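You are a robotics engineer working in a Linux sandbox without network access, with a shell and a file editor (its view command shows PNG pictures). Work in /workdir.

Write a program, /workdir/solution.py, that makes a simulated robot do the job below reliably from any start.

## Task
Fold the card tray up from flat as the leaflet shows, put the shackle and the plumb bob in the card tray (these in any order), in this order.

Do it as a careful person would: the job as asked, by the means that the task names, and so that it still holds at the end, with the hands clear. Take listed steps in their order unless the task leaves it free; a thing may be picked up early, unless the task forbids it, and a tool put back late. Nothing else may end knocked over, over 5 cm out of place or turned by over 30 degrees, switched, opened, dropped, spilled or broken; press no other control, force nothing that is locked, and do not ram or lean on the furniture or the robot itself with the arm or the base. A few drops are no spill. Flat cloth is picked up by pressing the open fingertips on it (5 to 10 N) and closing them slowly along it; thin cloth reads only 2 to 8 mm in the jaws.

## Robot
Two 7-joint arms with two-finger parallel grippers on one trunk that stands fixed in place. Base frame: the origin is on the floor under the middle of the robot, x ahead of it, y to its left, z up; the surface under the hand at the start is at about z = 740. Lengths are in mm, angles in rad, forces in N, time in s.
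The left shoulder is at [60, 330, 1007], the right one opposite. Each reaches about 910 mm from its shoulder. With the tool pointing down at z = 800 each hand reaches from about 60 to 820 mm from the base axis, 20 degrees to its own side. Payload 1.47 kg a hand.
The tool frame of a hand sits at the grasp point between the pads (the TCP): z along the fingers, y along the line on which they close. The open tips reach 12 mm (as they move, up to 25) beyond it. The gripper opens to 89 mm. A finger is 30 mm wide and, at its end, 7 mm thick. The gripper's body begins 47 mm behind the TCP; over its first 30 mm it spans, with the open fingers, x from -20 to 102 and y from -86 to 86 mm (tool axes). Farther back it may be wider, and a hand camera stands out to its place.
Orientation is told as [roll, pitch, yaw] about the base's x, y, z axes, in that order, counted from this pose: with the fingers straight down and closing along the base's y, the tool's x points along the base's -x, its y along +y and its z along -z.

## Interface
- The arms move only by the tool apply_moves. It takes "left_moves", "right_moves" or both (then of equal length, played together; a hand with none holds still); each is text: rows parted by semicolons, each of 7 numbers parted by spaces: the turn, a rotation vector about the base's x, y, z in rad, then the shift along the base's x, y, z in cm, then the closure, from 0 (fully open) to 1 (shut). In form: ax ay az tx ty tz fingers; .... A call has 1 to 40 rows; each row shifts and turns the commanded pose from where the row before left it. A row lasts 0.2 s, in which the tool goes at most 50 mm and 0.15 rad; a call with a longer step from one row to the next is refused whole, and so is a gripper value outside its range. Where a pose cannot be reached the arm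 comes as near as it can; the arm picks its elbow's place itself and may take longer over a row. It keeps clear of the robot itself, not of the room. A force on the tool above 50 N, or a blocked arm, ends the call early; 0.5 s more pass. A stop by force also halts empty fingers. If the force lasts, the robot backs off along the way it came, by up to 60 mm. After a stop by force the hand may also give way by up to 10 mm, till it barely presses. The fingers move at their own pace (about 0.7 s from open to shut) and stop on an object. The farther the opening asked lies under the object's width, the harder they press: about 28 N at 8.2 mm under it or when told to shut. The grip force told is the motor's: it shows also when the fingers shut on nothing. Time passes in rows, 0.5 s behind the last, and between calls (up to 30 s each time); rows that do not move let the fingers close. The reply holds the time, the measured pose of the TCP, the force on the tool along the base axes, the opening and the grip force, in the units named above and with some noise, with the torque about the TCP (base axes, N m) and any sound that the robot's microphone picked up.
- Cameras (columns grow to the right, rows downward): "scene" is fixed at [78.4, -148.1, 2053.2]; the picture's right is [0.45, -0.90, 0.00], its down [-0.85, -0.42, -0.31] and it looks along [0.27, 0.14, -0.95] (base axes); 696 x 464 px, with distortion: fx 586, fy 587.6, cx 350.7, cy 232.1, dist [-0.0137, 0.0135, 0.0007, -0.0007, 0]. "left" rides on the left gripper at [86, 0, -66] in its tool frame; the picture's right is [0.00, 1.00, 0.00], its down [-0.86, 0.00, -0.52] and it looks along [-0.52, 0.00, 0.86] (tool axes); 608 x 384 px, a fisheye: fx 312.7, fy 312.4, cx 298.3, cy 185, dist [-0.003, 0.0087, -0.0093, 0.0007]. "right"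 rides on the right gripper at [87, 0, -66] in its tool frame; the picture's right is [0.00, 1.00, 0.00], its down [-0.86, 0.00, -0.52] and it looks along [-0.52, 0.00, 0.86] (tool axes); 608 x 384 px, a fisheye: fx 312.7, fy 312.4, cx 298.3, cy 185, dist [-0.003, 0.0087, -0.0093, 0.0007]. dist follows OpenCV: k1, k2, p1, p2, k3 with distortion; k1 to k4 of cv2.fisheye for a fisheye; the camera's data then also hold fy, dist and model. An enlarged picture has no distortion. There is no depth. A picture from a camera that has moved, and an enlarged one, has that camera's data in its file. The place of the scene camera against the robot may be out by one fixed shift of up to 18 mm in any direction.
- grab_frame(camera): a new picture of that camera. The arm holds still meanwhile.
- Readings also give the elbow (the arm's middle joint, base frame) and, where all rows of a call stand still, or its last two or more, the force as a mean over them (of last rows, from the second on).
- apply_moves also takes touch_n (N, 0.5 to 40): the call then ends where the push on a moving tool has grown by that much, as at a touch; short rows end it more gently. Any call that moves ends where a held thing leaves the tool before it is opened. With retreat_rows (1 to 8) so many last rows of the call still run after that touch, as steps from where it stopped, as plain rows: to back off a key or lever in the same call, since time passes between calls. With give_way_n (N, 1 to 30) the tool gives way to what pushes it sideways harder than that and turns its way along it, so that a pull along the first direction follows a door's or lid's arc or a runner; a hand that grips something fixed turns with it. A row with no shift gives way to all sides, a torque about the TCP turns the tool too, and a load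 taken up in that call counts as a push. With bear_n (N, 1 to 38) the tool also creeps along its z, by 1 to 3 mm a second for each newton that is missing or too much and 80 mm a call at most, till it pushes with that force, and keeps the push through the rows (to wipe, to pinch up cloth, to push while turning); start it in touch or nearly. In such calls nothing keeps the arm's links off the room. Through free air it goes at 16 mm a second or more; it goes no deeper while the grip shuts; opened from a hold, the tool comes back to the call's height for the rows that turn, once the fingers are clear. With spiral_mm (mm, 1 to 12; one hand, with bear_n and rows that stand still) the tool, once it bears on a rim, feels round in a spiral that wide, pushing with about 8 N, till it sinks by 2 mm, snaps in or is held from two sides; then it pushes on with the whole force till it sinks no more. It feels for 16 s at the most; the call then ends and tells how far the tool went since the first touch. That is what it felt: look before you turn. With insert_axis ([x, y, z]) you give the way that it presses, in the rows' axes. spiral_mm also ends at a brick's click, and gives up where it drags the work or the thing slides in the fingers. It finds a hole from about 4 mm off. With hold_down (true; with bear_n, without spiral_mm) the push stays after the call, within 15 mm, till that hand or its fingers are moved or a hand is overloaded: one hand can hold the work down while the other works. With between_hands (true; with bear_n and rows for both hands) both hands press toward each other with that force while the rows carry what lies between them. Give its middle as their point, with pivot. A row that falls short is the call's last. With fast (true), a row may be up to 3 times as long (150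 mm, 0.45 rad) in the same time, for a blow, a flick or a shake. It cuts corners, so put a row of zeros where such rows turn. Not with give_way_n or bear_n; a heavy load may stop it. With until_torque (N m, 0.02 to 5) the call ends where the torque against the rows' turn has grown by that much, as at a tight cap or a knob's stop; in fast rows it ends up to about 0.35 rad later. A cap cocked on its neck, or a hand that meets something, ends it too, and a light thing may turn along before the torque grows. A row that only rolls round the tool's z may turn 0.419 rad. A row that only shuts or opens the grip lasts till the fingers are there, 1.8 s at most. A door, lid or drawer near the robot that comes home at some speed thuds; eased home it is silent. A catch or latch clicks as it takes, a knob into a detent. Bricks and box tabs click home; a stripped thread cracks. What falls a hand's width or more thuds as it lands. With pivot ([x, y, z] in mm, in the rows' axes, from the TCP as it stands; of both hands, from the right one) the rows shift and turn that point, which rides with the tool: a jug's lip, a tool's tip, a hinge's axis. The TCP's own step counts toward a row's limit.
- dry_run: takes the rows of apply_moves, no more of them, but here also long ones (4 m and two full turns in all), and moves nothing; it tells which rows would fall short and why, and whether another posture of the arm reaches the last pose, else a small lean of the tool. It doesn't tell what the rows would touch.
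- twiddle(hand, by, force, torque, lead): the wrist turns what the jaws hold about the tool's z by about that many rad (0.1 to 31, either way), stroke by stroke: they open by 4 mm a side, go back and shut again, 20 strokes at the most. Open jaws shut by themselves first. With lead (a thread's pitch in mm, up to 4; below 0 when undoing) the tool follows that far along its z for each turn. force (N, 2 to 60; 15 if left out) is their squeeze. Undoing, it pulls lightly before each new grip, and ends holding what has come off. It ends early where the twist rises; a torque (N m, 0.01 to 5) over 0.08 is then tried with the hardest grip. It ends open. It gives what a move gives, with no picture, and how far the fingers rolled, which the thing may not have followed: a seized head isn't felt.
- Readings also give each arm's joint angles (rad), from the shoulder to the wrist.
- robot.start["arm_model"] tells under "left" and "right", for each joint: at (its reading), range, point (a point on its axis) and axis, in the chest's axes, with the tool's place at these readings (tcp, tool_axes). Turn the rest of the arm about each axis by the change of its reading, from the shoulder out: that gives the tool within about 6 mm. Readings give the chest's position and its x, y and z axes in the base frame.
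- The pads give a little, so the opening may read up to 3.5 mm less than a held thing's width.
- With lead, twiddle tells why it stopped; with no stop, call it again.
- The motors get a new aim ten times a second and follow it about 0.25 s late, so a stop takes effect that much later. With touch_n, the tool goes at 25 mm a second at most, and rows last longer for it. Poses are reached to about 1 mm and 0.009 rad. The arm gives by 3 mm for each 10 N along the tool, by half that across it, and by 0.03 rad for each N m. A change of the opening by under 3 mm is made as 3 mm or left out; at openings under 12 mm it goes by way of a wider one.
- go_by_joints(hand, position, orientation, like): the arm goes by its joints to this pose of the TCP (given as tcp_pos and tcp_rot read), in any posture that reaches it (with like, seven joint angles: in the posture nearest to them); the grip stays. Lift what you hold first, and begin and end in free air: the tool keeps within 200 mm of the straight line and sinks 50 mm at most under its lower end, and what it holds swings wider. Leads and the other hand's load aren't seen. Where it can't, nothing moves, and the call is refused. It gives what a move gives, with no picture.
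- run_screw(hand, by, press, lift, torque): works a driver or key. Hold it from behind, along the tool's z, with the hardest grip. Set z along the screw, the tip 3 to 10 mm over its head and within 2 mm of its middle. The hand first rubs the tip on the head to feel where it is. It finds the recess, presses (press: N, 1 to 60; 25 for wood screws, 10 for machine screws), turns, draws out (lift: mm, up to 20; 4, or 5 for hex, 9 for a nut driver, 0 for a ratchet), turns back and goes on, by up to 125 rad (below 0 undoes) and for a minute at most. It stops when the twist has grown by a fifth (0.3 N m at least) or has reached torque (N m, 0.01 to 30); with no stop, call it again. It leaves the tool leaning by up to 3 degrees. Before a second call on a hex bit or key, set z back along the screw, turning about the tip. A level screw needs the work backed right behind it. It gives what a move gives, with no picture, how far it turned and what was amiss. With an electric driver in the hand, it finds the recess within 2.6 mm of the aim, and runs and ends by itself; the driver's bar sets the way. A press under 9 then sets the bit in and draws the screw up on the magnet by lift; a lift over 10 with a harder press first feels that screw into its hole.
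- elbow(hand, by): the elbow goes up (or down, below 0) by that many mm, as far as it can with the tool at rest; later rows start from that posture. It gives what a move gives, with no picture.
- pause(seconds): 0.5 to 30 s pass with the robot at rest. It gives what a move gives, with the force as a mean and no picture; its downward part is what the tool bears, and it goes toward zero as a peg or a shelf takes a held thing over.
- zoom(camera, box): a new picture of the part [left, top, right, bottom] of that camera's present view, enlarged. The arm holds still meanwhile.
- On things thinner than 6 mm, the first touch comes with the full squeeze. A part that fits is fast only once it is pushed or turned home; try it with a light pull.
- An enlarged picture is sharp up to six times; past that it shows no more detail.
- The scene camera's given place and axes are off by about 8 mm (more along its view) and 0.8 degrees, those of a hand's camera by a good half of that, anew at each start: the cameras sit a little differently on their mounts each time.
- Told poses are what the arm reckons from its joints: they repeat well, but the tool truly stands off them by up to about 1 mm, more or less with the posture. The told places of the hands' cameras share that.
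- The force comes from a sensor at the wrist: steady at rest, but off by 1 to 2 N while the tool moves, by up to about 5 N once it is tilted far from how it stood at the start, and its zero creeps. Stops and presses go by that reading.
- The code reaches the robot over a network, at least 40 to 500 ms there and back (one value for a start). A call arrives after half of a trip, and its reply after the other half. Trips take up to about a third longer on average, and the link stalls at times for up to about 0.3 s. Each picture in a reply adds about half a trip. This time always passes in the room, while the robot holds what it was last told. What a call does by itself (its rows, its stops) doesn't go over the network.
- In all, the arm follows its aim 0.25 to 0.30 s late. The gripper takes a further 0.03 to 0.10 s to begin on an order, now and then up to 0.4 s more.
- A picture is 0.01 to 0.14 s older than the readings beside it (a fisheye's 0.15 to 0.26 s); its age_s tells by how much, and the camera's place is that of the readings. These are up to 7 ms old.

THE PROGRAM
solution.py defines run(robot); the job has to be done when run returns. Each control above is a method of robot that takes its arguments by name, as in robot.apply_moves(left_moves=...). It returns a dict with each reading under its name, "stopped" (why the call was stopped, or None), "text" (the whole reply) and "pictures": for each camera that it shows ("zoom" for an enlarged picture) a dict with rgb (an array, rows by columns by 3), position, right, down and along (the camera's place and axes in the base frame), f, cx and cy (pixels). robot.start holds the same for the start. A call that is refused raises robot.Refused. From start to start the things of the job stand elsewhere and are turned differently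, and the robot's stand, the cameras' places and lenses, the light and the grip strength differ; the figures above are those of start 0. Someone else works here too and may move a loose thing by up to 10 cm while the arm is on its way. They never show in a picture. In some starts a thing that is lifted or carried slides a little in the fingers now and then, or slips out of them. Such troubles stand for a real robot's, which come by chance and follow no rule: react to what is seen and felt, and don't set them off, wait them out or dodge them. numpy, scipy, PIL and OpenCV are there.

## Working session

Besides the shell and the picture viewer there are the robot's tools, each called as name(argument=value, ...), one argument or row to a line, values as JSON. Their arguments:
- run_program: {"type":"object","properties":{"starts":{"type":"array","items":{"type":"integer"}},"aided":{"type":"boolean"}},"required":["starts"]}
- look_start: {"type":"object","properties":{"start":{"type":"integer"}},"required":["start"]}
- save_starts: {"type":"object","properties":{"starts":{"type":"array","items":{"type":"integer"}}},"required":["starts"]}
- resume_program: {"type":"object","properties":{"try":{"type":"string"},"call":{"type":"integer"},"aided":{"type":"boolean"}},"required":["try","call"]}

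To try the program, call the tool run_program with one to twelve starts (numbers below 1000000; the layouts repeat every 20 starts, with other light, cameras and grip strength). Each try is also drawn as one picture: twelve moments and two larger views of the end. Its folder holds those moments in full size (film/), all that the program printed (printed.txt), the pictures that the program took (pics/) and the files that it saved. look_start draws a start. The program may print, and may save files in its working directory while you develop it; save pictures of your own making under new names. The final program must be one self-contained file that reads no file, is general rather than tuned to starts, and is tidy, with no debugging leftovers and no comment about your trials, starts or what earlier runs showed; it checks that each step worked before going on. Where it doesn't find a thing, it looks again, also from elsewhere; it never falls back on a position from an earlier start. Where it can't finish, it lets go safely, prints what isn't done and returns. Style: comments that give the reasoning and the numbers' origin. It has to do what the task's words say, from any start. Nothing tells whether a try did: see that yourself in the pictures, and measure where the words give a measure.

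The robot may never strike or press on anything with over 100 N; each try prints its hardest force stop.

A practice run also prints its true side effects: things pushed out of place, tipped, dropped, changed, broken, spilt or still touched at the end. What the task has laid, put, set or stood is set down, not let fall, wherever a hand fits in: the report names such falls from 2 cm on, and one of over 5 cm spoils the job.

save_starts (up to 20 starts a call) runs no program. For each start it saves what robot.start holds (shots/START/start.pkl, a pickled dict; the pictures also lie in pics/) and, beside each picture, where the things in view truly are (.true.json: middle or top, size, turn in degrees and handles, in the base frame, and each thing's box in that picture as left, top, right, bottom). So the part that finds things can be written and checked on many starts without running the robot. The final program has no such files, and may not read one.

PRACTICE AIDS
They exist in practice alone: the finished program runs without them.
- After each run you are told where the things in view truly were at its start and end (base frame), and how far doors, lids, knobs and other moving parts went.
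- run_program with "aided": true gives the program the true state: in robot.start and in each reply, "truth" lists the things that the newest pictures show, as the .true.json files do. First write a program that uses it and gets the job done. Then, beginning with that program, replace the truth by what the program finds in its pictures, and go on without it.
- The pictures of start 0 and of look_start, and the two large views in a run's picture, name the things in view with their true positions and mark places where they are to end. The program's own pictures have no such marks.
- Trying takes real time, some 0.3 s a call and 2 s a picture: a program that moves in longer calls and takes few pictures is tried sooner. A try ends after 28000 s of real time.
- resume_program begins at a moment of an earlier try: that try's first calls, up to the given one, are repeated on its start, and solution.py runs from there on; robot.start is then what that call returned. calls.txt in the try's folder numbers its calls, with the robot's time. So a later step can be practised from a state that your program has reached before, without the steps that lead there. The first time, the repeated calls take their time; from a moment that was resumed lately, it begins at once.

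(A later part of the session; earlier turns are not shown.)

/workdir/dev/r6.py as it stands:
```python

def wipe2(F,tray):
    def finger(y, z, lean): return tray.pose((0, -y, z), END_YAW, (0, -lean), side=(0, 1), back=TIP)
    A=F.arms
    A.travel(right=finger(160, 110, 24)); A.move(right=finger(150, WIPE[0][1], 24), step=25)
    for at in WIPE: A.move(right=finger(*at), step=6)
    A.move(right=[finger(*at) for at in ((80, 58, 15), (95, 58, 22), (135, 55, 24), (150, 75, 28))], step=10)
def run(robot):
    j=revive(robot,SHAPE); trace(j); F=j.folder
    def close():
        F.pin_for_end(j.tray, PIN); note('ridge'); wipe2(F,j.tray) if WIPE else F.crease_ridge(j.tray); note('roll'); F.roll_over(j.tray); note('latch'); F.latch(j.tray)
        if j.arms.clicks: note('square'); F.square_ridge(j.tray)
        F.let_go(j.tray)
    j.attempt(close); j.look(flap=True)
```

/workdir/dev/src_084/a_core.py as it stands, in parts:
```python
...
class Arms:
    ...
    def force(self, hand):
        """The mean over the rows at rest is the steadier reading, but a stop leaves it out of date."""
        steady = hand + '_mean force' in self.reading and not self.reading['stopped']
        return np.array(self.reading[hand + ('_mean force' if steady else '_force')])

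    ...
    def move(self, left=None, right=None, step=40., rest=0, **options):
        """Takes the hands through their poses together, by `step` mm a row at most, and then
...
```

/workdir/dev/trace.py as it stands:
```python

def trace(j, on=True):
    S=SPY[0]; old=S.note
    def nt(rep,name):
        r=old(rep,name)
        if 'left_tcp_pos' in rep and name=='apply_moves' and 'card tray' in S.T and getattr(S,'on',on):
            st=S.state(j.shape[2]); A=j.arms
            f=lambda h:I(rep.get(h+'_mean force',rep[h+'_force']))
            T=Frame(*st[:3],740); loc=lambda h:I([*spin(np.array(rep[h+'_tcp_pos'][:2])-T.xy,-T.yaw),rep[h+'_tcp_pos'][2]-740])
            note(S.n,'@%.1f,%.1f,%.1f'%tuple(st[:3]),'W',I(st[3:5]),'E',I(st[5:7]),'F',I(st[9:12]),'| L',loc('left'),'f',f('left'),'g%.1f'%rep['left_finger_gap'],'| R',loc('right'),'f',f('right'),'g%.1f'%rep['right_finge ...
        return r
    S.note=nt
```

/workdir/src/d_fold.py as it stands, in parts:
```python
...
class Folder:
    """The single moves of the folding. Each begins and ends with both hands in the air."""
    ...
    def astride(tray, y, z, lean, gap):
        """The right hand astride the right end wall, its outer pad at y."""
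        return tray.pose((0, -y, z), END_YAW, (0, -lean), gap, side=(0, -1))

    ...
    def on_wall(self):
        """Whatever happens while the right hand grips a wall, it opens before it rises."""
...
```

resume_program(
  try="081_start224",
  call=341,
  aided=true,
)

```text
start 224: the program ran to its end; ended at 766 s after 38 calls; force stops 0; side effects: none; picture: runs/085_start224/film.png
truly, at the start (base frame, mm): card tray middle [434.0, 123.0, 741.0], turned 94.0 degrees; shackle middle [490.0, -125.0, 759.0], turned 21.0 degrees; card tray inside top [430.0, 123.0, 743.0], turned 94.0 degrees; plumb bob middle [529.0, -227.0, 761.0], turned 101.0 degrees; goods board middle [509.0, -175.0, 744.0], turned 21.0 degrees; card tray front wall middle [514.0, 129.0, 741.0], turned to -0.0 degrees (shut 90.0, open 0.0); card tray right outer wall middle [426.0, 236.0, 741.0], turned to 0.0 degrees (shut 90.0, open 0.0); card tray back wall middle [354.0, 118.0, 741.0], turned to -0.0 degrees (shut 90.0, open 0.0); card tray right front ear middle [505.0, 238.0, 741.0], turned to -0.0 degrees (shut 90.0, open 0.0); card tray right wall top middle [424.0, 263.0, 741.0], turned to -0.0 degrees (shut 90.0, open 0.0); card tray right back ear middle [347.0, 227.0, 741.0], turned to -0.0 degrees (shut 90.0, open 0.0); leaflet middle [653.0, 266.0, 873.0], turned -85.0 degrees; card tray left outer wall middle [442.0, 11.0, 741.0], turned to 0.0 degrees (shut 90.0, open 0.0); card tray right inner wall middle [422.0, 290.0, 741.0], turned to -0.0 degrees (shut 90.0, open 0.0); card tray left front ear middle [521.0, 20.0, 741.0], turned to -0.0 degrees (shut 90.0, open 0.0); card tray left inner wall middle [446.0, -43.0, 741.0], turned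 to -0.0 degrees (shut 90.0, open 0.0)
truly, at the end (base frame, mm): card tray middle [395.0, 148.0, 741.0], turned -90.0 degrees; shackle middle [490.0, -125.0, 759.0], turned 21.0 degrees; card tray inside top [399.0, 148.0, 743.0], turned -90.0 degrees; plumb bob middle [529.0, -227.0, 761.0], turned 101.0 degrees; card tray right wall top middle [394.0, 63.0, 789.0], turned to 92.4 degrees (shut 90.0, open 0.0); card tray right outer wall middle [394.0, 59.0, 766.0], turned to 89.4 degrees (shut 90.0, open 0.0); card tray right inner wall middle [394.0, 67.0, 766.0], turned to 86.7 degrees (shut 90.0, open 0.0); card tray back wall middle [451.0, 147.0, 766.0], turned to 89.4 degrees (shut 90.0, open 0.0); card tray front wall middle [338.0, 148.0, 766.0], turned to 89.4 degrees (shut 90.0, open 0.0); card tray left wall top middle [395.0, 233.0, 789.0], turned to 90.9 degrees (shut 90.0, open 0.0); card tray left inner wall middle [395.0, 229.0, 766.0], turned to 88.2 degrees (shut 90.0, open 0.0); card tray left outer wall middle [395.0, 236.0, 766.0], turned to 89.4 degrees (shut 90.0, open 0.0); goods board middle [509.0, -175.0, 744.0], turned 21.0 degrees; leaflet middle [653.0, 266.0, 873.0], turned -85.0 degrees
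truly, parts that move: card tray front wall turns from 90 (shut) to 0 (open) degrees: -0 at the start, -0 to 89.4 on the way, 89.4 at the end; card tray right outer wall turns from 90 (shut) to 0 (open) degrees: 0 at the start, 0 to 91.1 on the way, 89.4 at the end; card tray back wall turns from 90 (shut) to 0 (open) degrees: -0 at the start, -0 to 89.4 on the way, 89.4 at the end; card tray right front ear turns from 90 (shut) to 0 (open) degrees: -0 at the start, -0 to 103 on the way, 89.5 at the end; card tray right wall top turns from 90 (shut) to 0 (open) degrees: -0 at the start, -0 to 98.3 on the way, 92.4 at the end; card tray right back ear turns from 90 (shut) to 0 (open) degrees: -0 at the start, -0 to 102.9 on the way, 89.5 at the end; card tray left outer wall turns from 90 (shut) to 0 (open) degrees: 0 at the start, 0 to 89.4 on the way, 89.4 at the end; card tray right inner wall turns from 90 (shut) to 0 (open) degrees: -0 at the start, -0 to 110.1 on the way, 86.7 at the end
```

```bash
cd /workdir && ./nt
```

```text
ridge
5 @394.0,151.0,-0.0 E 87,88 F 47,13,27 | R -0,-177,130 f -1,0,0 g0.0  
6 @394.0,151.0,-0.0 E 87,88 F 47,13,27 | R -1,-166,48 f -1,0,0 g0.0  
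7 @394.0,152.0,-0.0 E 103,103 F 91,75,27 | R 1,-87,76 f -3,-8,13 g0.0  
8 @395.0,152.0,-0.0 E 87,88 F 51,38,27 | R -2,-169,93 f -1,0,-0 g0.0  
roll
9 @395.0,152.0,-0.0 E 87,88 F 51,38,27 | R -2,-168,87 f -0,0,0 g48.1  
10 @395.0,152.0,-0.0 E 89,89 F 89,98,58 | R -2,-79,36 f -1,2,0 g29.5  
latch
11 @395.0,152.0,-0.0 E 89,89 F 89,98,60 | R -2,-79,37 f -1,3,-0 g25.9  
12 @395.0,151.0,-0.2 E 89,89 F 89,97,62 | R -2,-79,40 f -0,6,-2 g22.9  
13 @395.0,151.0,-0.2 E 89,89 F 88,86,78 | R -2,-81,43 f -0,7,-4 g19.3  
14 @395.0,150.0,-0.2 E 89,89 F 89,75,96 | R -2,-82,47 f 0,6,-5 g14.8  
15 @395.0,150.0,-0.2 E 90,90 F 90,70,109 | R -2,-84,50 f 0,6,-5 g10.4  
16 @395.0,149.0,-0.8 E 90,90 F 90,70,110 | R -1,-84,49 f 1,9,-7 g10.1  
17 @395.0,149.0,-0.3 E 90,90 F 90,70,110 | R -2,-85,43 f -2,2,3 g9.2  
18 @395.0,149.0,-0.3 E 90,90 F 90,71,109 | R -2,-85,43 f -5,0,9 g9.5  
19 @395.0,149.0,-0.3 E 90,90 F 90,80,100 | R -1,-85,41 f -5,-1,13 g9.5  CLICK
20 @395.0,149.0,-0.3 E 90,90 F 90,80,100 | R -1,-85,41 f -1,4,1 g9.5  
21 @395.0,149.0,-0.3 E 90,90 F 90,80,99 | R -1,-87,39 f -0,1,-0 g33.7  
22 @395.0,149.0,-0.3 E 90,90 F 90,80,99 | R -1,-87,100 f -1,0,-0 g33.7  
square
38 look @395,149,0 W89,89 E89,90 F90,73,81 | err [-0.4  1.   0.2] W89,89 E90,90 F89,92,87 
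```

```bash
cd /workdir && cat > dev/shape.py <<'E'
SHAPE=[392.4,147.8,-2.5,89,89,88,88,88,88,54,50,59,89,91,88]; PIN=15
WIPE=None
def latch2(self, tray, grip=0.):
    arms, before = self.arms, self.arms.clicks
    with self.on_wall():
        for y, z, gap in ((91, 11, 25), (91, 14, 21), (91, 18, 17), (91, 22, 13), (90.5, 26, 9), (90.5, 27, grip)):
            arms.move(right=self.astride(tray, y, z, 0, gap), step=1.5, rest=2)
        for z in (16, 12, 8, 5, 2, -1, -4):
            arms.move(right=self.astride(tray, 90.5, z, 0, grip), step=2, rest=2)
            if arms.clicks > before or arms.force('right')[2] > 28:
                break
        arms.move(right=self.astride(tray, 90.5, 14, 0, grip), step=4)
Folder.latch=latch2
E
./mkd dev/state.py dev/trace.py dev/shape.py dev/r6.py
```

```text
(no output)
```

resume_program(
  try="081_start224",
  call=415,
  aided=true,
)

```text
start 224: the program ran to its end; ended at 901 s after 35 calls; force stops 0; side effects: none; picture: runs/086_start224/film.png
truly, at the start (base frame, mm): card tray middle [434.0, 123.0, 741.0], turned 94.0 degrees; shackle middle [490.0, -125.0, 759.0], turned 21.0 degrees; card tray inside top [430.0, 123.0, 743.0], turned 94.0 degrees; plumb bob middle [529.0, -227.0, 761.0], turned 101.0 degrees; goods board middle [509.0, -175.0, 744.0], turned 21.0 degrees; card tray front wall middle [514.0, 129.0, 741.0], turned to -0.0 degrees (shut 90.0, open 0.0); card tray right outer wall middle [426.0, 236.0, 741.0], turned to 0.0 degrees (shut 90.0, open 0.0); card tray back wall middle [354.0, 118.0, 741.0], turned to -0.0 degrees (shut 90.0, open 0.0); card tray right front ear middle [505.0, 238.0, 741.0], turned to -0.0 degrees (shut 90.0, open 0.0); card tray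 right wall top middle [424.0, 263.0, 741.0], turned to -0.0 degrees (shut 90.0, open 0.0); card tray right back ear middle [347.0, 227.0, 741.0], turned to -0.0 degrees (shut 90.0, open 0.0); leaflet middle [653.0, 266.0, 873.0], turned -85.0 degrees; card tray left outer wall middle [442.0, 11.0, 741.0], turned to 0.0 degrees (shut 90.0, open 0.0); card tray right inner wall middle [422.0, 290.0, 741.0], turned to -0.0 degrees (shut 90.0, open 0.0); card tray left front ear middle [521.0, 20.0, 741.0], turned to -0.0 degrees (shut 90.0, open 0.0); card tray left inner wall middle [446.0, -43.0, 741.0], turned to -0.0 degrees (shut 90.0, open 0.0)
truly, at the end (base frame, mm): card tray middle [393.0, 145.0, 741.0], turned -93.0 degrees; shackle middle [490.0, -125.0, 759.0], turned 21.0 degrees; card tray inside top [397.0, 145.0, 743.0], turned -93.0 degrees; plumb bob middle [529.0, -227.0, 761.0], turned 101.0 degrees; card tray right inner wall middle [389.0, 52.0, 791.0], turned to 70.6 degrees (shut 90.0, open 0.0); card tray right wall top middle [388.0, 28.0, 783.0], turned to 44.7 degrees (shut 90.0, open 0.0); card tray right back ear middle [422.0, 58.0, 765.0], turned to 87.1 degrees (shut 90.0, open 0.0); card tray right outer wall middle [388.0, 42.0, 761.0], turned to 52.4 degrees (shut 90.0, open 0.0); card tray right front ear middle [357.0, 61.0, 765.0], turned to 88.1 degrees (shut 90.0, open 0.0); card tray back wall middle [450.0, 143.0, 766.0], turned to 88.7 degrees (shut 90.0, open 0.0); card tray front wall middle [336.0, 148.0, 766.0], turned to 89.1 degrees (shut 90.0, open 0.0); card tray left wall top middle [397.0, 230.0, 789.0], turned to 90.9 degrees (shut 90.0, open 0.0); card tray left inner wall middle [397.0, 226.0, 766.0], turned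 to 88.3 degrees (shut 90.0, open 0.0); card tray left outer wall middle [397.0, 234.0, 766.0], turned to 89.4 degrees (shut 90.0, open 0.0); goods board middle [509.0, -175.0, 744.0], turned 21.0 degrees; leaflet middle [653.0, 266.0, 873.0], turned -85.0 degrees
truly, parts that move: card tray front wall turns from 90 (shut) to 0 (open) degrees: -0 at the start, -0 to 89.1 on the way, 89.1 at the end; card tray right outer wall turns from 90 (shut) to 0 (open) degrees: 0 at the start, 0 to 90.8 on the way, 52.4 at the end; card tray back wall turns from 90 (shut) to 0 (open) degrees: -0 at the start, -0 to 88.7 on the way, 88.7 at the end; card tray right front ear turns from 90 (shut) to 0 (open) degrees: -0 at the start, -0 to 93.8 on the way, 88.1 at the end; card tray right wall top turns from 90 (shut) to 0 (open) degrees: -0 at the start, -0 to 84 on the way, 44.7 at the end; card tray right back ear turns from 90 (shut) to 0 (open) degrees: -0 at the start, -0 to 93.6 on the way, 87.1 at the end; card tray left outer wall turns from 90 (shut) to 0 (open) degrees: 0 at the start, 0 to 89.4 on the way, 89.4 at the end; card tray right inner wall turns from 90 (shut) to 0 (open) degrees: -0 at the start, -0 to 115.9 on the way, 70.6 at the end
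```

```bash
cd /workdir && ./nt
```

```text
ridge
6 @392.0,147.0,-2.1 E 87,88 F 52,40,71 | R -1,-176,130 f -1,0,-0 g0.0  
7 @392.0,147.0,-2.1 E 87,88 F 52,40,71 | R -1,-166,47 f -0,0,0 g0.0  
8 @393.0,147.0,-2.1 E 94,94 F 91,84,70 | R 0,-85,76 f -3,-6,12 g0.0  
9 @393.0,147.0,-2.1 E 87,88 F 52,45,70 | R -2,-167,94 f -1,0,0 g0.0  
roll
10 @393.0,147.0,-2.1 E 87,88 F 52,45,70 | R -2,-165,86 f -0,0,0 g47.5  
11 @393.0,147.0,-2.1 E 89,89 F 88,60,96 | R -1,-76,35 f -1,0,0 g28.1  
latch
12 @393.0,147.0,-2.1 E 89,89 F 88,61,99 | R -1,-78,36 f -1,-0,-0 g25.2  
13 @393.0,147.0,-2.1 E 89,89 F 88,61,102 | R -1,-80,39 f -1,1,-0 g20.9  
14 @393.0,147.0,-2.1 E 89,89 F 89,62,105 | R -1,-81,42 f -1,0,0 g16.7 stopped in row 3 (right hand): t 
15 @393.0,147.0,-2.1 E 89,89 F 89,62,105 | R -1,-81,42 f -0,0,0 g16.7  
16 @393.0,147.0,-2.1 E 89,89 F 89,62,105 | R -1,-81,43 f -1,0,-1 g17.3  
17 @393.0,147.0,-2.1 E 90,90 F 90,63,110 | R -1,-83,47 f -1,1,-1 g12.4  
18 @393.0,147.0,-2.1 E 90,90 F 90,64,115 | R -1,-84,50 f -1,2,-2 g9.5  
19 @393.0,145.0,-2.8 E 90,90 F 90,64,116 | R 0,-85,50 f 0,6,-0 g9.2  
20 @393.0,145.0,-2.8 E 90,90 F 90,64,116 | R 0,-85,50 f -6,-1,17 g9.2  
21 @393.0,145.0,-2.8 E 90,90 F 90,64,116 | R 0,-85,50 f -9,-5,25 g9.2  
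22 @393.0,145.0,-2.8 E 90,90 F 90,69,111 | R 1,-84,48 f -10,-6,28 g9.2  
23 @393.0,145.0,-2.8 E 90,90 F 90,70,110 | R 1,-85,48 f -4,0,16 g9.2  
24 @393.0,145.0,-2.8 E 89,89 F 87,61,92 | R 1,-85,48 f -0,1,1 g34.4  
25 @393.0,145.0,-2.8 E 87,88 F 52,45,71 | R 0,-88,100 f -1,0,-0 g34.4  
26 @393.0,145.0,-2.8 E 87,88 F 52,45,71 | R 0,-87,100 f -0,0,-0 g34.4  
27 @393.0,145.0,-2.8 E 87,88 F 52,45,71 | R 0,-88,150 f -0,0,-0 g34.4  
28 @393.0,145.0,-2.8 E 87,88 F 52,45,71 | R 0,-88,150 f -0,0,-0 g34.4  
29 @393.0,145.0,-2.8 E 87,88 F 52,45,71 | R 0,-88,150 f -0,0,-0 g88.7  
35 look @393,146,-3 W89,89 E88,88 F54,52,64 | err [0.1 1.1 0.1] W89,89 E87,88 F52,45,71 
35 look @393,146,-3 W89,89 E88,88 F54,52,64 | err [0.1 1.1 0.1] W89,89 E87,88 F52,45,71 
```

```bash
cd /workdir && ./mk src/a_core.py src/b_see.py src/c_plan.py src/d_fold.py src/e_load.py src/f_job.py && awk 'length>120{print FILENAME": "FNR}' solution.py; python3 -m pyflakes solution.py 2>&1 | head; grep -n -i -E "trial|start [0-9]|run [0-9]|earlier|debug|tried" solution.py; cp solution.py dev/final_087.py
```

```text
python3.13: No module named pyflakes
```

run_program(
  starts=[244,252,241,249,256,243],
)

```text
start 244: the program ran to its end; ended at 831 s after 419 calls; force stops 0; side effects: none; picture: runs/087_start244/film.png
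truly, at the start (base frame, mm): card tray middle [434.0, 123.0, 741.0], turned 94.0 degrees; shackle middle [490.0, -125.0, 759.0], turned 20.0 degrees; card tray inside top [430.0, 123.0, 743.0], turned 94.0 degrees; plumb bob middle [529.0, -227.0, 761.0], turned 100.0 degrees; goods board middle [509.0, -175.0, 744.0], turned 20.0 degrees; card tray back wall middle [354.0, 118.0, 741.0], turned to -0.0 degrees (shut 90.0, open 0.0); card tray left inner wall middle [446.0, -43.0, 741.0], turned to -0.0 degrees (shut 90.0, open 0.0); card tray left wall top middle [444.0, -16.0, 741.0], turned to -0.0 degrees (shut 90.0, open 0.0); card tray right back ear middle [347.0, 227.0, 741.0], turned to -0.0 degrees (shut 90.0, open 0.0); card tray right outer wall middle [426.0, 236.0, 741.0], turned to 0.0 degrees (shut 90.0, open 0.0); card tray left outer wall middle [442.0, 11.0, 741.0], turned to 0.0 degrees (shut 90.0, open 0.0); card tray left back ear middle [363.0, 9.0, 741.0], turned to 0.0 degrees (shut 90.0, open 0.0); card tray right wall top middle [424.0, 263.0, 741.0], turned to -0.0 degrees (shut 90.0, open 0.0); card tray front wall middle [515.0, 129.0, 741.0], turned to -0.0 degrees (shut 90.0, open 0.0); card tray left front ear middle [521.0, 20.0, 741.0], turned to -0.0 degrees (shut 90.0, open 0.0); card tray right inner wall middle [422.0, 290.0, 741.0], turned to -0.0 degrees (shut 90.0, open 0.0)
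truly, at the end (base frame, mm): card tray middle [390.0, 158.0, 741.0], turned -90.0 degrees; shackle middle [391.0, 133.0, 752.0], turned -89.0 degrees; card tray inside top [394.0, 158.0, 743.0], turned -90.0 degrees; plumb bob middle [391.0, 196.0, 755.0], turned 0.0 degrees; card tray right wall top middle [391.0, 73.0, 789.0], turned to 92.4 degrees (shut 90.0, open 0.0); card tray right back ear middle [423.0, 73.0, 764.0], turned to 89.5 degrees (shut 90.0, open 0.0); card tray right outer wall middle [391.0, 69.0, 766.0], turned to 89.4 degrees (shut 90.0, open 0.0); card tray right inner wall middle [391.0, 77.0, 766.0], turned to 86.7 degrees (shut 90.0, open 0.0); card tray right front ear middle [358.0, 73.0, 764.0], turned to 89.5 degrees (shut 90.0, open 0.0); card tray back wall middle [447.0, 158.0, 766.0], turned to 89.4 degrees (shut 90.0, open 0.0); card tray front wall middle [334.0, 158.0, 766.0], turned to 89.4 degrees (shut 90.0, open 0.0); card tray left wall top middle [390.0, 243.0, 789.0], turned to 91.3 degrees (shut 90.0, open 0.0); card tray left inner wall middle [390.0, 239.0, 766.0], turned to 87.9 degrees (shut 90.0, open 0.0); card tray left back ear middle [422.0, 243.0, 764.0], turned to 89.5 degrees (shut 90.0, open 0.0); card tray left outer wall middle [390.0, 247.0, 766.0], turned to 89.4 degrees (shut 90.0, open 0.0); card tray left front ear middle [358.0, 243.0, 764.0], turned to 89.5 degrees (shut 90.0, open 0.0)
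truly, parts that move: card tray back wall turns from 90 (shut) to 0 (open) degrees: -0 at the start, -0 to 159.8 on the way, 89.4 at the end; card tray left inner wall turns from 90 (shut) to 0 (open) degrees: -0 at the start, -0 to 100.9 on the way, 87.9 at the end; card tray left wall top turns from 90 (shut) to 0 (open) degrees: -0 at the start, -0 to 98.5 on the way, 91.3 at the end; card tray right back ear turns from 90 (shut) to 0 (open) degrees: -0 at the start, -75.9 to 156.2 on the way, 89.5 at the end; card tray right outer wall turns from 90 (shut) to 0 (open) degrees: 0 at the start, -0.1 to 91.2 on the way, 89.4 at the end; card tray left outer wall turns from 90 (shut) to 0 (open) degrees: 0 at the start, -0.1 to 91.3 on the way, 89.4 at the end; card tray left back ear turns from 90 (shut) to 0 (open) degrees: 0 at the start, -75.9 to 159.2 on the way, 89.5 at the end; card tray right wall top turns from 90 (shut) to 0 (open) degrees: -0 at the start, -0 to 98.4 on the way, 92.4 at the end

start 252: the program ran to its end; ended at 931 s after 442 calls; force stops 1, the hardest at 50 N; side effects: none; picture: runs/087_start252/film.png
truly, at the start (base frame, mm): card tray middle [402.0, 146.0, 741.0], turned -49.0 degrees; shackle middle [398.0, -118.0, 759.0], turned 21.0 degrees; card tray inside top [405.0, 149.0, 743.0], turned -49.0 degrees; plumb bob middle [438.0, -220.0, 761.0], turned 101.0 degrees; goods board middle [418.0, -168.0, 744.0], turned 21.0 degrees; leaflet middle [663.0, 238.0, 873.0], turned -78.0 degrees; card tray left back ear middle [390.0, 281.0, 741.0], turned to 0.0 degrees (shut 90.0, open 0.0); card tray back wall middle [463.0, 199.0, 741.0], turned to -0.0 degrees (shut 90.0, open 0.0); card tray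 left outer wall middle [328.0, 231.0, 741.0], turned to 0.0 degrees (shut 90.0, open 0.0); card tray left wall top middle [310.0, 252.0, 741.0], turned to -0.0 degrees (shut 90.0, open 0.0); card tray left inner wall middle [293.0, 272.0, 741.0], turned to -0.0 degrees (shut 90.0, open 0.0); card tray right inner wall middle [511.0, 20.0, 741.0], turned to -0.0 degrees (shut 90.0, open 0.0); card tray right back ear middle [533.0, 115.0, 741.0], turned to -0.0 degrees (shut 90.0, open 0.0); card tray right front ear middle [413.0, 12.0, 741.0], turned to -0.0 degrees (shut 90.0, open 0.0); card tray right wall top middle [493.0, 40.0, 741.0], turned to -0.0 degrees (shut 90.0, open 0.0); card tray left front ear middle [270.0, 177.0, 741.0], turned to -0.0 degrees (shut 90.0, open 0.0)
truly, at the end (base frame, mm): card tray middle [397.0, 193.0, 741.0], turned 89.0 degrees; shackle middle [397.0, 168.0, 752.0], turned -90.0 degrees; card tray inside top [393.0, 193.0, 743.0], turned 89.0 degrees; plumb bob middle [397.0, 231.0, 755.0], turned -1.0 degrees; card tray left wall top middle [396.0, 108.0, 789.0], turned to 92.4 degrees (shut 90.0, open 0.0); card tray left front ear middle [428.0, 107.0, 764.0], turned to 89.5 degrees (shut 90.0, open 0.0); card tray left outer wall middle [396.0, 104.0, 766.0], turned to 89.4 degrees (shut 90.0, open 0.0); card tray left inner wall middle [396.0, 112.0, 766.0], turned to 86.7 degrees (shut 90.0, open 0.0); card tray left back ear middle [364.0, 108.0, 764.0], turned to 89.5 degrees (shut 90.0, open 0.0); card tray front wall middle [454.0, 192.0, 766.0], turned to 89.4 degrees (shut 90.0, open 0.0); card tray back wall middle [340.0, 194.0, 766.0], turned to 89.4 degrees (shut 90.0, open 0.0); card tray right wall top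 middle [398.0, 278.0, 789.0], turned to 90.8 degrees (shut 90.0, open 0.0); card tray right inner wall middle [398.0, 274.0, 766.0], turned to 88.4 degrees (shut 90.0, open 0.0); card tray right front ear middle [430.0, 278.0, 764.0], turned to 89.5 degrees (shut 90.0, open 0.0); card tray right outer wall middle [398.0, 281.0, 766.0], turned to 89.4 degrees (shut 90.0, open 0.0); card tray right back ear middle [366.0, 278.0, 764.0], turned to 89.5 degrees (shut 90.0, open 0.0)
truly, parts that move: card tray left back ear turns from 90 (shut) to 0 (open) degrees: 0 at the start, -76 to 157.3 on the way, 89.5 at the end; card tray back wall turns from 90 (shut) to 0 (open) degrees: -0 at the start, -0 to 159.9 on the way, 89.4 at the end; card tray left outer wall turns from 90 (shut) to 0 (open) degrees: 0 at the start, -0.1 to 91.3 on the way, 89.4 at the end; card tray left wall top turns from 90 (shut) to 0 (open) degrees: -0 at the start, -0 to 93.7 on the way, 92.4 at the end; card tray left inner wall turns from 90 (shut) to 0 (open) degrees: -0 at the start, -0 to 109.8 on the way, 86.7 at the end; card tray right inner wall turns from 90 (shut) to 0 (open) degrees: -0 at the start, -0 to 110 on the way, 88.4 at the end; card tray right back ear turns from 90 (shut) to 0 (open) degrees: -0 at the start, -76 to 158.8 on the way, 89.5 at the end; card tray right front ear turns from 90 (shut) to 0 (open) degrees: -0 at the start, -75.8 to 158.1 on the way, 89.5 at the end
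Broken off: stopped in row 19 (left hand): the force on the tool passed its limit at 50 N (the readings are from after the stop); the commanded pose is now the measured one

start 241: the program ran to its end; ended at 924 s after 439 calls; force stops 1, the hardest at 50 N; side effects: none; picture: runs/087_start241/film.png
truly, at the start (base frame, mm): card tray middle [533.0, 151.0, 741.0], turned 149.0 degrees; shackle middle [468.0, -139.0, 759.0], turned 2.0 degrees; card tray inside top [531.0, 148.0, 743.0], turned 149.0 degrees; plumb bob middle [472.0, -248.0, 761.0], turned 82.0 degrees; card tray front wall middle [574.0, 220.0, 741.0], turned to -0.0 degrees (shut 90.0, open 0.0); card tray right front ear middle [480.0, 275.0, 741.0], turned to -0.0 degrees (shut 90.0, open 0.0); card tray right outer wall middle [436.0, 209.0, 741.0], turned to 0.0 degrees (shut 90.0, open 0.0); goods board middle [470.0, -193.0, 744.0], turned 2.0 degrees; card tray right wall top middle [413.0, 223.0, 741.0], turned to -0.0 degrees (shut 90.0, open 0.0); card tray back wall middle [492.0, 82.0, 741.0], turned to -0.0 degrees (shut 90.0, open 0.0); card tray left front ear middle [668.0, 163.0, 741.0], turned to -0.0 degrees (shut 90.0, open 0.0); card tray left outer wall middle [630.0, 93.0, 741.0], turned to 0.0 degrees (shut 90.0, open 0.0); card tray right inner wall middle [390.0, 237.0, 741.0], turned to -0.0 degrees (shut 90.0, open 0.0); card tray right back ear middle [398.0, 139.0, 741.0], turned to -0.0 degrees (shut 90.0, open 0.0); card tray left wall top middle [653.0, 79.0, 741.0], turned to -0.0 degrees (shut 90.0, open 0.0); card tray left back ear middle [586.0, 27.0, 741.0], turned to 0.0 degrees (shut 90.0, open 0.0)
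truly, at the end (base frame, mm): card tray middle [439.0, 162.0, 741.0], turned -86.0 degrees; shackle middle [442.0, 137.0, 752.0], turned -84.0 degrees; card tray inside top [443.0, 162.0, 743.0], turned -86.0 degrees; plumb bob middle [437.0, 200.0, 755.0], turned 5.0 degrees; card tray right wall top middle [445.0, 77.0, 789.0], turned to 92.4 degrees (shut 90.0, open 0.0); card tray right back ear middle [477.0, 79.0, 764.0], turned to 89.5 degrees (shut 90.0, open 0.0); card tray right outer wall middle [445.0, 73.0, 766.0], turned to 89.4 degrees (shut 90.0, open 0.0); card tray right inner wall middle [445.0, 80.0, 766.0], turned to 86.7 degrees (shut 90.0, open 0.0); card tray right front ear middle [413.0, 74.0, 764.0], turned to 89.5 degrees (shut 90.0, open 0.0); card tray back wall middle [495.0, 166.0, 766.0], turned to 89.4 degrees (shut 90.0, open 0.0); card tray front wall middle [382.0, 157.0, 766.0], turned to 89.4 degrees (shut 90.0, open 0.0); card tray left wall top middle [432.0, 247.0, 789.0], turned to 90.8 degrees (shut 90.0, open 0.0); card tray left inner wall middle [432.0, 243.0, 766.0], turned to 88.3 degrees (shut 90.0, open 0.0); card tray left back ear middle [464.0, 249.0, 764.0], turned to 89.5 degrees (shut 90.0, open 0.0); card tray left outer wall middle [432.0, 250.0, 766.0], turned to 89.4 degrees (shut 90.0, open 0.0); card tray left front ear middle [400.0, 244.0, 764.0], turned to 89.5 degrees (shut 90.0, open 0.0)
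truly, parts that move: card tray front wall turns from 90 (shut) to 0 (open) degrees: -0 at the start, -0 to 160 on the way, 89.4 at the end; card tray right front ear turns from 90 (shut) to 0 (open) degrees: -0 at the start, -76.4 to 158.5 on the way, 89.5 at the end; card tray right outer wall turns from 90 (shut) to 0 (open) degrees: 0 at the start, -0.1 to 91 on the way, 89.4 at the end; card tray right wall top turns from 90 (shut) to 0 (open) degrees: -0 at the start, -0 to 98.6 on the way, 92.4 at the end; card tray back wall turns from 90 (shut) to 0 (open) degrees: -0 at the start, -0 to 160.2 on the way, 89.4 at the end; card tray left front ear turns from 90 (shut) to 0 (open) degrees: -0 at the start, -76.4 to 158.6 on the way, 89.5 at the end; card tray left outer wall turns from 90 (shut) to 0 (open) degrees: 0 at the start, -0.1 to 91.3 on the way, 89.4 at the end; card tray right inner wall turns from 90 (shut) to 0 (open) degrees: -0 at the start, -0 to 108.4 on the way, 86.7 at the end
Broken off: stopped in row 18 (right hand): the force on the tool passed its limit at 50 N (the readings are from after the stop); the commanded pose is now the measured one

start 249: the program ran to its end; ended at 832 s after 426 calls; force stops 0; side effects: none; picture: runs/087_start249/film.png
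truly, at the start (base frame, mm): card tray middle [429.0, 146.0, 741.0], turned -65.0 degrees; shackle middle [446.0, -250.0, 759.0], turned 172.0 degrees; card tray inside top [433.0, 148.0, 743.0], turned -65.0 degrees; plumb bob middle [460.0, -142.0, 761.0], turned -108.0 degrees; goods board middle [453.0, -196.0, 744.0], turned 172.0 degrees; card tray left outer wall middle [382.0, 248.0, 741.0], turned to 0.0 degrees (shut 90.0, open 0.0); card tray left wall top middle [370.0, 273.0, 741.0], turned to -0.0 degrees (shut 90.0, open 0.0); card tray left back ear middle [455.0, 279.0, 741.0], turned to 0.0 degrees (shut 90.0, open 0.0); card tray left inner wall middle [359.0, 298.0, 741.0], turned to -0.0 degrees (shut 90.0, open 0.0); card tray left front ear middle [311.0, 212.0, 741.0], turned to -0.0 degrees (shut 90.0, open 0.0); card tray back wall middle [502.0, 180.0, 741.0], turned to -0.0 degrees (shut 90.0, open 0.0); card tray front wall middle [356.0, 112.0, 741.0], turned to -0.0 degrees (shut 90.0, open 0.0); card tray right inner wall middle [499.0, -5.0, 741.0], turned to -0.0 degrees (shut 90.0, open 0.0); card tray right front ear middle [403.0, 14.0, 741.0], turned to -0.0 degrees (shut 90.0, open 0.0); card tray right wall top middle [488.0, 19.0, 741.0], turned to -0.0 degrees (shut 90.0, open 0.0); card tray right outer wall middle [476.0, 44.0, 741.0], turned to 0.0 degrees (shut 90.0, open 0.0)
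truly, at the end (base frame, mm): card tray middle [441.0, 158.0, 741.0], turned 94.0 degrees; shackle middle [444.0, 186.0, 752.0], turned 94.0 degrees; card tray inside top [437.0, 158.0, 743.0], turned 94.0 degrees; plumb bob middle [450.0, 123.0, 755.0], turned -177.0 degrees; card tray left wall top middle [447.0, 73.0, 789.0], turned to 92.4 degrees (shut 90.0, open 0.0); card tray left front ear middle [479.0, 75.0, 764.0], turned to 89.5 degrees (shut 90.0, open 0.0); card tray left outer wall middle [447.0, 70.0, 766.0], turned to 89.4 degrees (shut 90.0, open 0.0); card tray left inner wall middle [446.0, 77.0, 766.0], turned to 86.7 degrees (shut 90.0, open 0.0); card tray left back ear middle [414.0, 71.0, 764.0], turned to 89.5 degrees (shut 90.0, open 0.0); card tray front wall middle [498.0, 162.0, 766.0], turned to 89.4 degrees (shut 90.0, open 0.0); card tray back wall middle [385.0, 155.0, 766.0], turned to 89.4 degrees (shut 90.0, open 0.0); card tray right wall top middle [436.0, 243.0, 789.0], turned to 90.9 degrees (shut 90.0, open 0.0); card tray right inner wall middle [436.0, 239.0, 766.0], turned to 88.2 degrees (shut 90.0, open 0.0); card tray right front ear middle [468.0, 245.0, 764.0], turned to 89.5 degrees (shut 90.0, open 0.0); card tray right outer wall middle [436.0, 247.0, 766.0], turned to 89.4 degrees (shut 90.0, open 0.0); card tray right back ear middle [404.0, 241.0, 764.0], turned to 89.5 degrees (shut 90.0, open 0.0)
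truly, parts that move: card tray left outer wall turns from 90 (shut) to 0 (open) degrees: 0 at the start, -0.1 to 90.9 on the way, 89.4 at the end; card tray left wall top turns from 90 (shut) to 0 (open) degrees: -0 at the start, -0 to 98.8 on the way, 92.4 at the end; card tray left back ear turns from 90 (shut) to 0 (open) degrees: 0 at the start, -75.9 to 158.2 on the way, 89.5 at the end; card tray left inner wall turns from 90 (shut) to 0 (open) degrees: -0 at the start, -0 to 109.9 on the way, 86.7 at the end; card tray left front ear turns from 90 (shut) to 0 (open) degrees: -0 at the start, -76.4 to 156.4 on the way, 89.5 at the end; card tray back wall turns from 90 (shut) to 0 (open) degrees: -0 at the start, -0.4 to 159.7 on the way, 89.4 at the end; card tray front wall turns from 90 (shut) to 0 (open) degrees: -0 at the start, -0 to 160 on the way, 89.4 at the end; card tray right inner wall turns from 90 (shut) to 0 (open) degrees: -0 at the start, -0 to 109.6 on the way, 88.2 at the end

start 256: the program ran to its end; ended at 962 s after 434 calls; force stops 0; side effects: none; picture: runs/087_start256/film.png
truly, at the start (base frame, mm): card tray middle [415.0, 184.0, 741.0], turned 40.0 degrees; shackle middle [430.0, -184.0, 759.0], turned -155.0 degrees; card tray inside top [413.0, 187.0, 743.0], turned 40.0 degrees; plumb bob middle [384.0, -85.0, 761.0], turned -75.0 degrees; card tray right outer wall middle [501.0, 257.0, 741.0], turned to 0.0 degrees (shut 90.0, open 0.0); card tray right wall top middle [522.0, 274.0, 741.0], turned to -0.0 degrees (shut 90.0, open 0.0); card tray right front ear middle [550.0, 194.0, 741.0], turned to -0.0 degrees (shut 90.0, open 0.0); card tray right inner wall middle [543.0, 292.0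, 741.0], turned to -0.0 degrees (shut 90.0, open 0.0); card tray right back ear middle [448.0, 315.0, 741.0], turned to -0.0 degrees (shut 90.0, open 0.0); card tray front wall middle [467.0, 123.0, 741.0], turned to -0.0 degrees (shut 90.0, open 0.0); card tray back wall middle [363.0, 246.0, 741.0], turned to -0.0 degrees (shut 90.0, open 0.0); leaflet middle [676.0, 98.0, 873.0], turned -101.0 degrees; card tray left outer wall middle [329.0, 112.0, 741.0], turned to 0.0 degrees (shut 90.0, open 0.0); goods board middle [407.0, -135.0, 744.0], turned -155.0 degrees; card tray left front ear middle [383.0, 53.0, 741.0], turned to -0.0 degrees (shut 90.0, open 0.0); card tray left back ear middle [281.0, 174.0, 741.0], turned to 0.0 degrees (shut 90.0, open 0.0)
truly, at the end (base frame, mm): card tray middle [363.0, 218.0, 741.0], turned -90.0 degrees; shackle middle [368.0, 245.0, 752.0], turned 90.0 degrees; card tray inside top [367.0, 218.0, 743.0], turned -90.0 degrees; plumb bob middle [368.0, 183.0, 755.0], turned 179.0 degrees; card tray right wall top middle [363.0, 133.0, 789.0], turned to 92.4 degrees (shut 90.0, open 0.0); card tray right back ear middle [395.0, 133.0, 764.0], turned to 89.5 degrees (shut 90.0, open 0.0); card tray right outer wall middle [363.0, 130.0, 766.0], turned to 89.4 degrees (shut 90.0, open 0.0); card tray right inner wall middle [363.0, 137.0, 766.0], turned to 86.8 degrees (shut 90.0, open 0.0); card tray right front ear middle [330.0, 133.0, 764.0], turned to 89.5 degrees (shut 90.0, open 0.0); card tray back wall middle [420.0, 218.0, 766.0], turned to 89.4 degrees (shut 90.0, open 0.0); card tray front wall middle [306.0, 218.0, 766.0], turned to 89.4 degrees (shut 90.0, open 0.0); card tray left wall top middle [363.0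, 303.0, 789.0], turned to 90.8 degrees (shut 90.0, open 0.0); card tray left inner wall middle [363.0, 300.0, 766.0], turned to 88.4 degrees (shut 90.0, open 0.0); card tray left back ear middle [396.0, 303.0, 764.0], turned to 89.5 degrees (shut 90.0, open 0.0); card tray left outer wall middle [364.0, 307.0, 766.0], turned to 89.4 degrees (shut 90.0, open 0.0); card tray left front ear middle [331.0, 303.0, 764.0], turned to 89.5 degrees (shut 90.0, open 0.0)
truly, parts that move: card tray right outer wall turns from 90 (shut) to 0 (open) degrees: 0 at the start, -0.1 to 91.2 on the way, 89.4 at the end; card tray right wall top turns from 90 (shut) to 0 (open) degrees: -0 at the start, -0 to 98.3 on the way, 92.4 at the end; card tray right front ear turns from 90 (shut) to 0 (open) degrees: -0 at the start, -77.1 to 158.7 on the way, 89.5 at the end; card tray right inner wall turns from 90 (shut) to 0 (open) degrees: -0 at the start, -0 to 110.1 on the way, 86.8 at the end; card tray right back ear turns from 90 (shut) to 0 (open) degrees: -0 at the start, -76.4 to 156.9 on the way, 89.5 at the end; card tray front wall turns from 90 (shut) to 0 (open) degrees: -0 at the start, -0 to 160.1 on the way, 89.4 at the end; card tray back wall turns from 90 (shut) to 0 (open) degrees: -0 at the start, -0 to 160 on the way, 89.4 at the end; card tray left outer wall turns from 90 (shut) to 0 (open) degrees: 0 at the start, -0.1 to 91.4 on the way, 89.4 at the end

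start 243: the program ran to its end; ended at 834 s after 439 calls; force stops 0; side effects: none; picture: runs/087_start243/film.png
truly, at the start (base frame, mm): card tray middle [572.0, 41.0, 741.0], turned -109.0 degrees; shackle middle [612.0, -278.0, 759.0], turned 88.0 degrees; card tray inside top [576.0, 40.0, 743.0], turned -109.0 degrees; plumb bob middle [721.0, -282.0, 761.0], turned 168.0 degrees; card tray front wall middle [496.0, 68.0, 741.0], turned to -0.0 degrees (shut 90.0, open 0.0); card tray left front ear middle [534.0, 171.0, 741.0], turned to -0.0 degrees (shut 90.0, open 0.0); card tray right front ear middle [461.0, -36.0, 741.0], turned to -0.0 degrees (shut 90.0, open 0.0); card tray left outer wall middle [609.0, 147.0, 741.0], turned to 0.0 degrees (shut 90.0, open 0.0); card tray left wall top middle [618.0, 173.0, 741.0], turned to -0.0 degrees (shut 90.0, open 0.0); card tray left inner wall middle [627.0, 198.0, 741.0], turned to -0.0 degrees (shut 90.0, open 0.0); card tray right outer wall middle [534.0, -65.0, 741.0], turned to 0.0 degrees (shut 90.0, open 0.0); card tray right wall top middle [525.0, -91.0, 741.0], turned to -0.0 degrees (shut 90.0, open 0.0); card tray back wall middle [648.0, 14.0, 741.0], turned to -0.0 degrees (shut 90.0, open 0.0); card tray right inner wall middle [516.0, -116.0, 741.0], turned to -0.0 degrees (shut 90.0, open 0.0); card tray left back ear middle [683.0, 118.0, 741.0], turned to 0.0 degrees (shut 90.0, open 0.0); card tray right back ear middle [610.0, -89.0, 741.0], turned to -0.0 degrees (shut 90.0, open 0.0)
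truly, at the end (base frame, mm): card tray middle [470.0, 138.0, 741.0], turned 94.0 degrees; shackle middle [471.0, 163.0, 752.0], turned 94.0 degrees; card tray inside top [466.0, 137.0, 743.0], turned 94.0 degrees; plumb bob middle [477.0, 99.0, 755.0], turned -176.0 degrees; card tray left wall top middle [476.0, 53.0, 789.0], turned to 92.4 degrees (shut 90.0, open 0.0); card tray left front ear middle [508.0, 55.0, 764.0], turned to 89.5 degrees (shut 90.0, open 0.0); card tray left outer wall middle [476.0, 49.0, 766.0], turned to 89.4 degrees (shut 90.0, open 0.0); card tray left inner wall middle [476.0, 57.0, 766.0], turned to 86.7 degrees (shut 90.0, open 0.0); card tray left back ear middle [444.0, 50.0, 764.0], turned to 89.5 degrees (shut 90.0, open 0.0); card tray front wall middle [526.0, 142.0, 766.0], turned to 89.4 degrees (shut 90.0, open 0.0); card tray back wall middle [413.0, 134.0, 766.0], turned to 89.4 degrees (shut 90.0, open 0.0); card tray right wall top middle [464.0, 223.0, 789.0], turned to 90.9 degrees (shut 90.0, open 0.0); card tray right inner wall middle [464.0, 219.0, 766.0], turned to 88.2 degrees (shut 90.0, open 0.0); card tray right front ear middle [496.0, 225.0, 764.0], turned to 89.5 degrees (shut 90.0, open 0.0); card tray right outer wall middle [463.0, 226.0, 766.0], turned to 89.4 degrees (shut 90.0, open 0.0); card tray right back ear middle [431.0, 220.0, 764.0], turned to 89.5 degrees (shut 90.0, open 0.0)
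truly, parts that move: card tray front wall turns from 90 (shut) to 0 (open) degrees: -0 at the start, -0 to 160.1 on the way, 89.4 at the end; card tray left front ear turns from 90 (shut) to 0 (open) degrees: -0 at the start, -76.8 to 155.8 on the way, 89.5 at the end; card tray right front ear turns from 90 (shut) to 0 (open) degrees: -0 at the start, -76.8 to 157.2 on the way, 89.5 at the end; card tray left outer wall turns from 90 (shut) to 0 (open) degrees: 0 at the start, -0.1 to 91 on the way, 89.4 at the end; card tray left wall top turns from 90 (shut) to 0 (open) degrees: -0 at the start, -0 to 98.4 on the way, 92.4 at the end; card tray left inner wall turns from 90 (shut) to 0 (open) degrees: -0 at the start, -0 to 109.8 on the way, 86.7 at the end; card tray right outer wall turns from 90 (shut) to 0 (open) degrees: 0 at the start, -0.1 to 90.9 on the way, 89.4 at the end; card tray right wall top turns from 90 (shut) to 0 (open) degrees: -0 at the start, -0 to 98.5 on the way, 90.9 at the end
```

```bash
cd /workdir; for s in 252 241; do echo == $s; ls runs/087_start$s; cat runs/087_start$s/printed.txt | head; grep -n -i -B6 -A3 "stop" runs/087_start$s/calls.txt | cut -c1-220 | head -40; done; cmp solution.py dev/final_087.py && echo same
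```

```text
== 252
calls.txt
film
film.png
pics
printed.txt
solution.py
Broken off: stopped in row 19 (left hand): the force on the tool passed its limit at 50 N (the readings are from after the stop); the commanded pose is now the measured one
== 241
calls.txt
film
film.png
pics
printed.txt
solution.py
Broken off: stopped in row 18 (right hand): the force on the tool passed its limit at 50 N (the readings are from after the stop); the commanded pose is now the measured one
same
```

View /workdir/runs/087_start241/film.png

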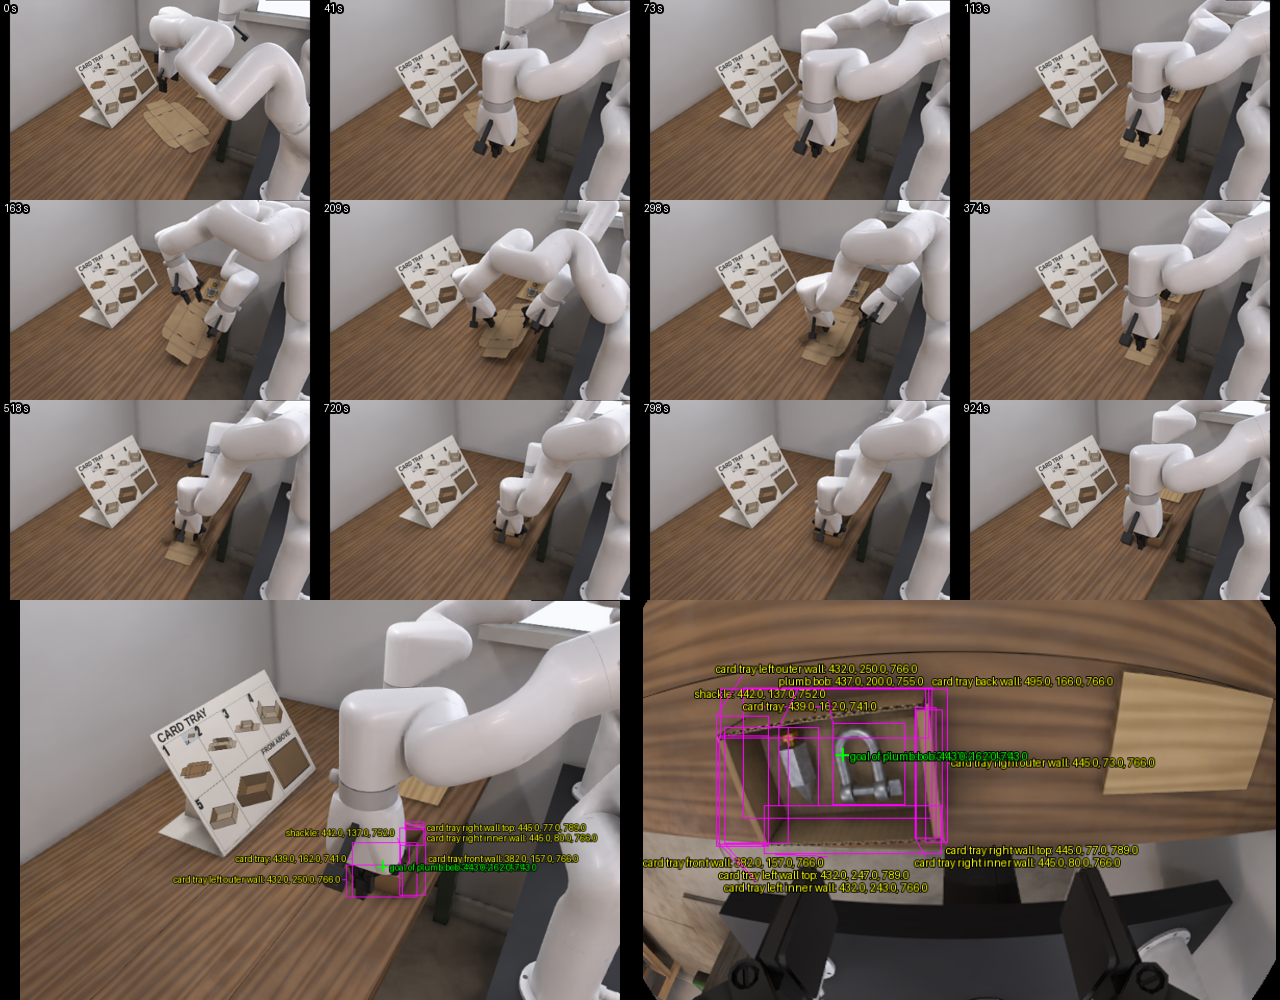

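```bash
cd /workdir && python3 - <<'E'
import re
for s in (244,252,241):
    L=[l.split() for l in open(f'runs/087_start{s}/calls.txt') if l[0].isdigit()]
    # segments between grabs
    seg=[];cur=[]
    out=[]
    last=0;n0=0
    for l in L:
        if l[3]=='apply_moves': cur.append((int(l[0]),float(l[1])))
        elif l[3]=='grab_frame' and len(cur)>3:
            d=[round(b[1]-a[1]) for a,b in zip(cur,cur[1:])]
            out.append('%d-%d (%d) max dur %d'%(cur[0][0],cur[-1][0],len(cur),max(d))); cur=[]
        elif l[3]=='grab_frame': cur=[]
    print(s,'; '.join(out))
E
```

```text
244 44-56 (13) max dur 6; 63-86 (24) max dur 4; 93-106 (14) max dur 4; 113-128 (16) max dur 9; 135-149 (15) max dur 9; 156-174 (19) max dur 7; 181-209 (29) max dur 7; 216-248 (33) max dur 7; 255-264 (10) max dur 6; 271-289 (19) max dur 7; 296-325 (30) max dur 7; 332-365 (34) max dur 7; 379-383 (5) max dur 6; 385-389 (5) max dur 5; 403-407 (5) max dur 7; 409-413 (5) max dur 5
252 44-56 (13) max dur 6; 63-86 (24) max dur 4; 93-106 (14) max dur 4; 113-129 (17) max dur 9; 136-150 (15) max dur 9; 157-175 (19) max dur 7; 182-210 (29) max dur 7; 217-231 (15) max dur 4; 238-272 (35) max dur 7; 279-288 (10) max dur 6; 295-313 (19) max dur 7; 320-347 (28) max dur 7; 354-388 (35) max dur 7; 402-406 (5) max dur 6; 408-412 (5) max dur 5; 426-430 (5) max dur 7; 432-436 (5) max dur 5
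241 44-57 (14) max dur 9; 64-90 (27) max dur 4; 97-110 (14) max dur 4; 117-132 (16) max dur 9; 139-153 (15) max dur 9; 160-168 (9) max dur 6; 175-194 (20) max dur 7; 201-230 (30) max dur 7; 237-269 (33) max dur 7; 276-285 (10) max dur 6; 292-311 (20) max dur 7; 318-346 (29) max dur 7; 353-385 (33) max dur 7; 399-403 (5) max dur 6; 405-409 (5) max dur 5; 423-427 (5) max dur 7; 429-433 (5) max dur 5
```

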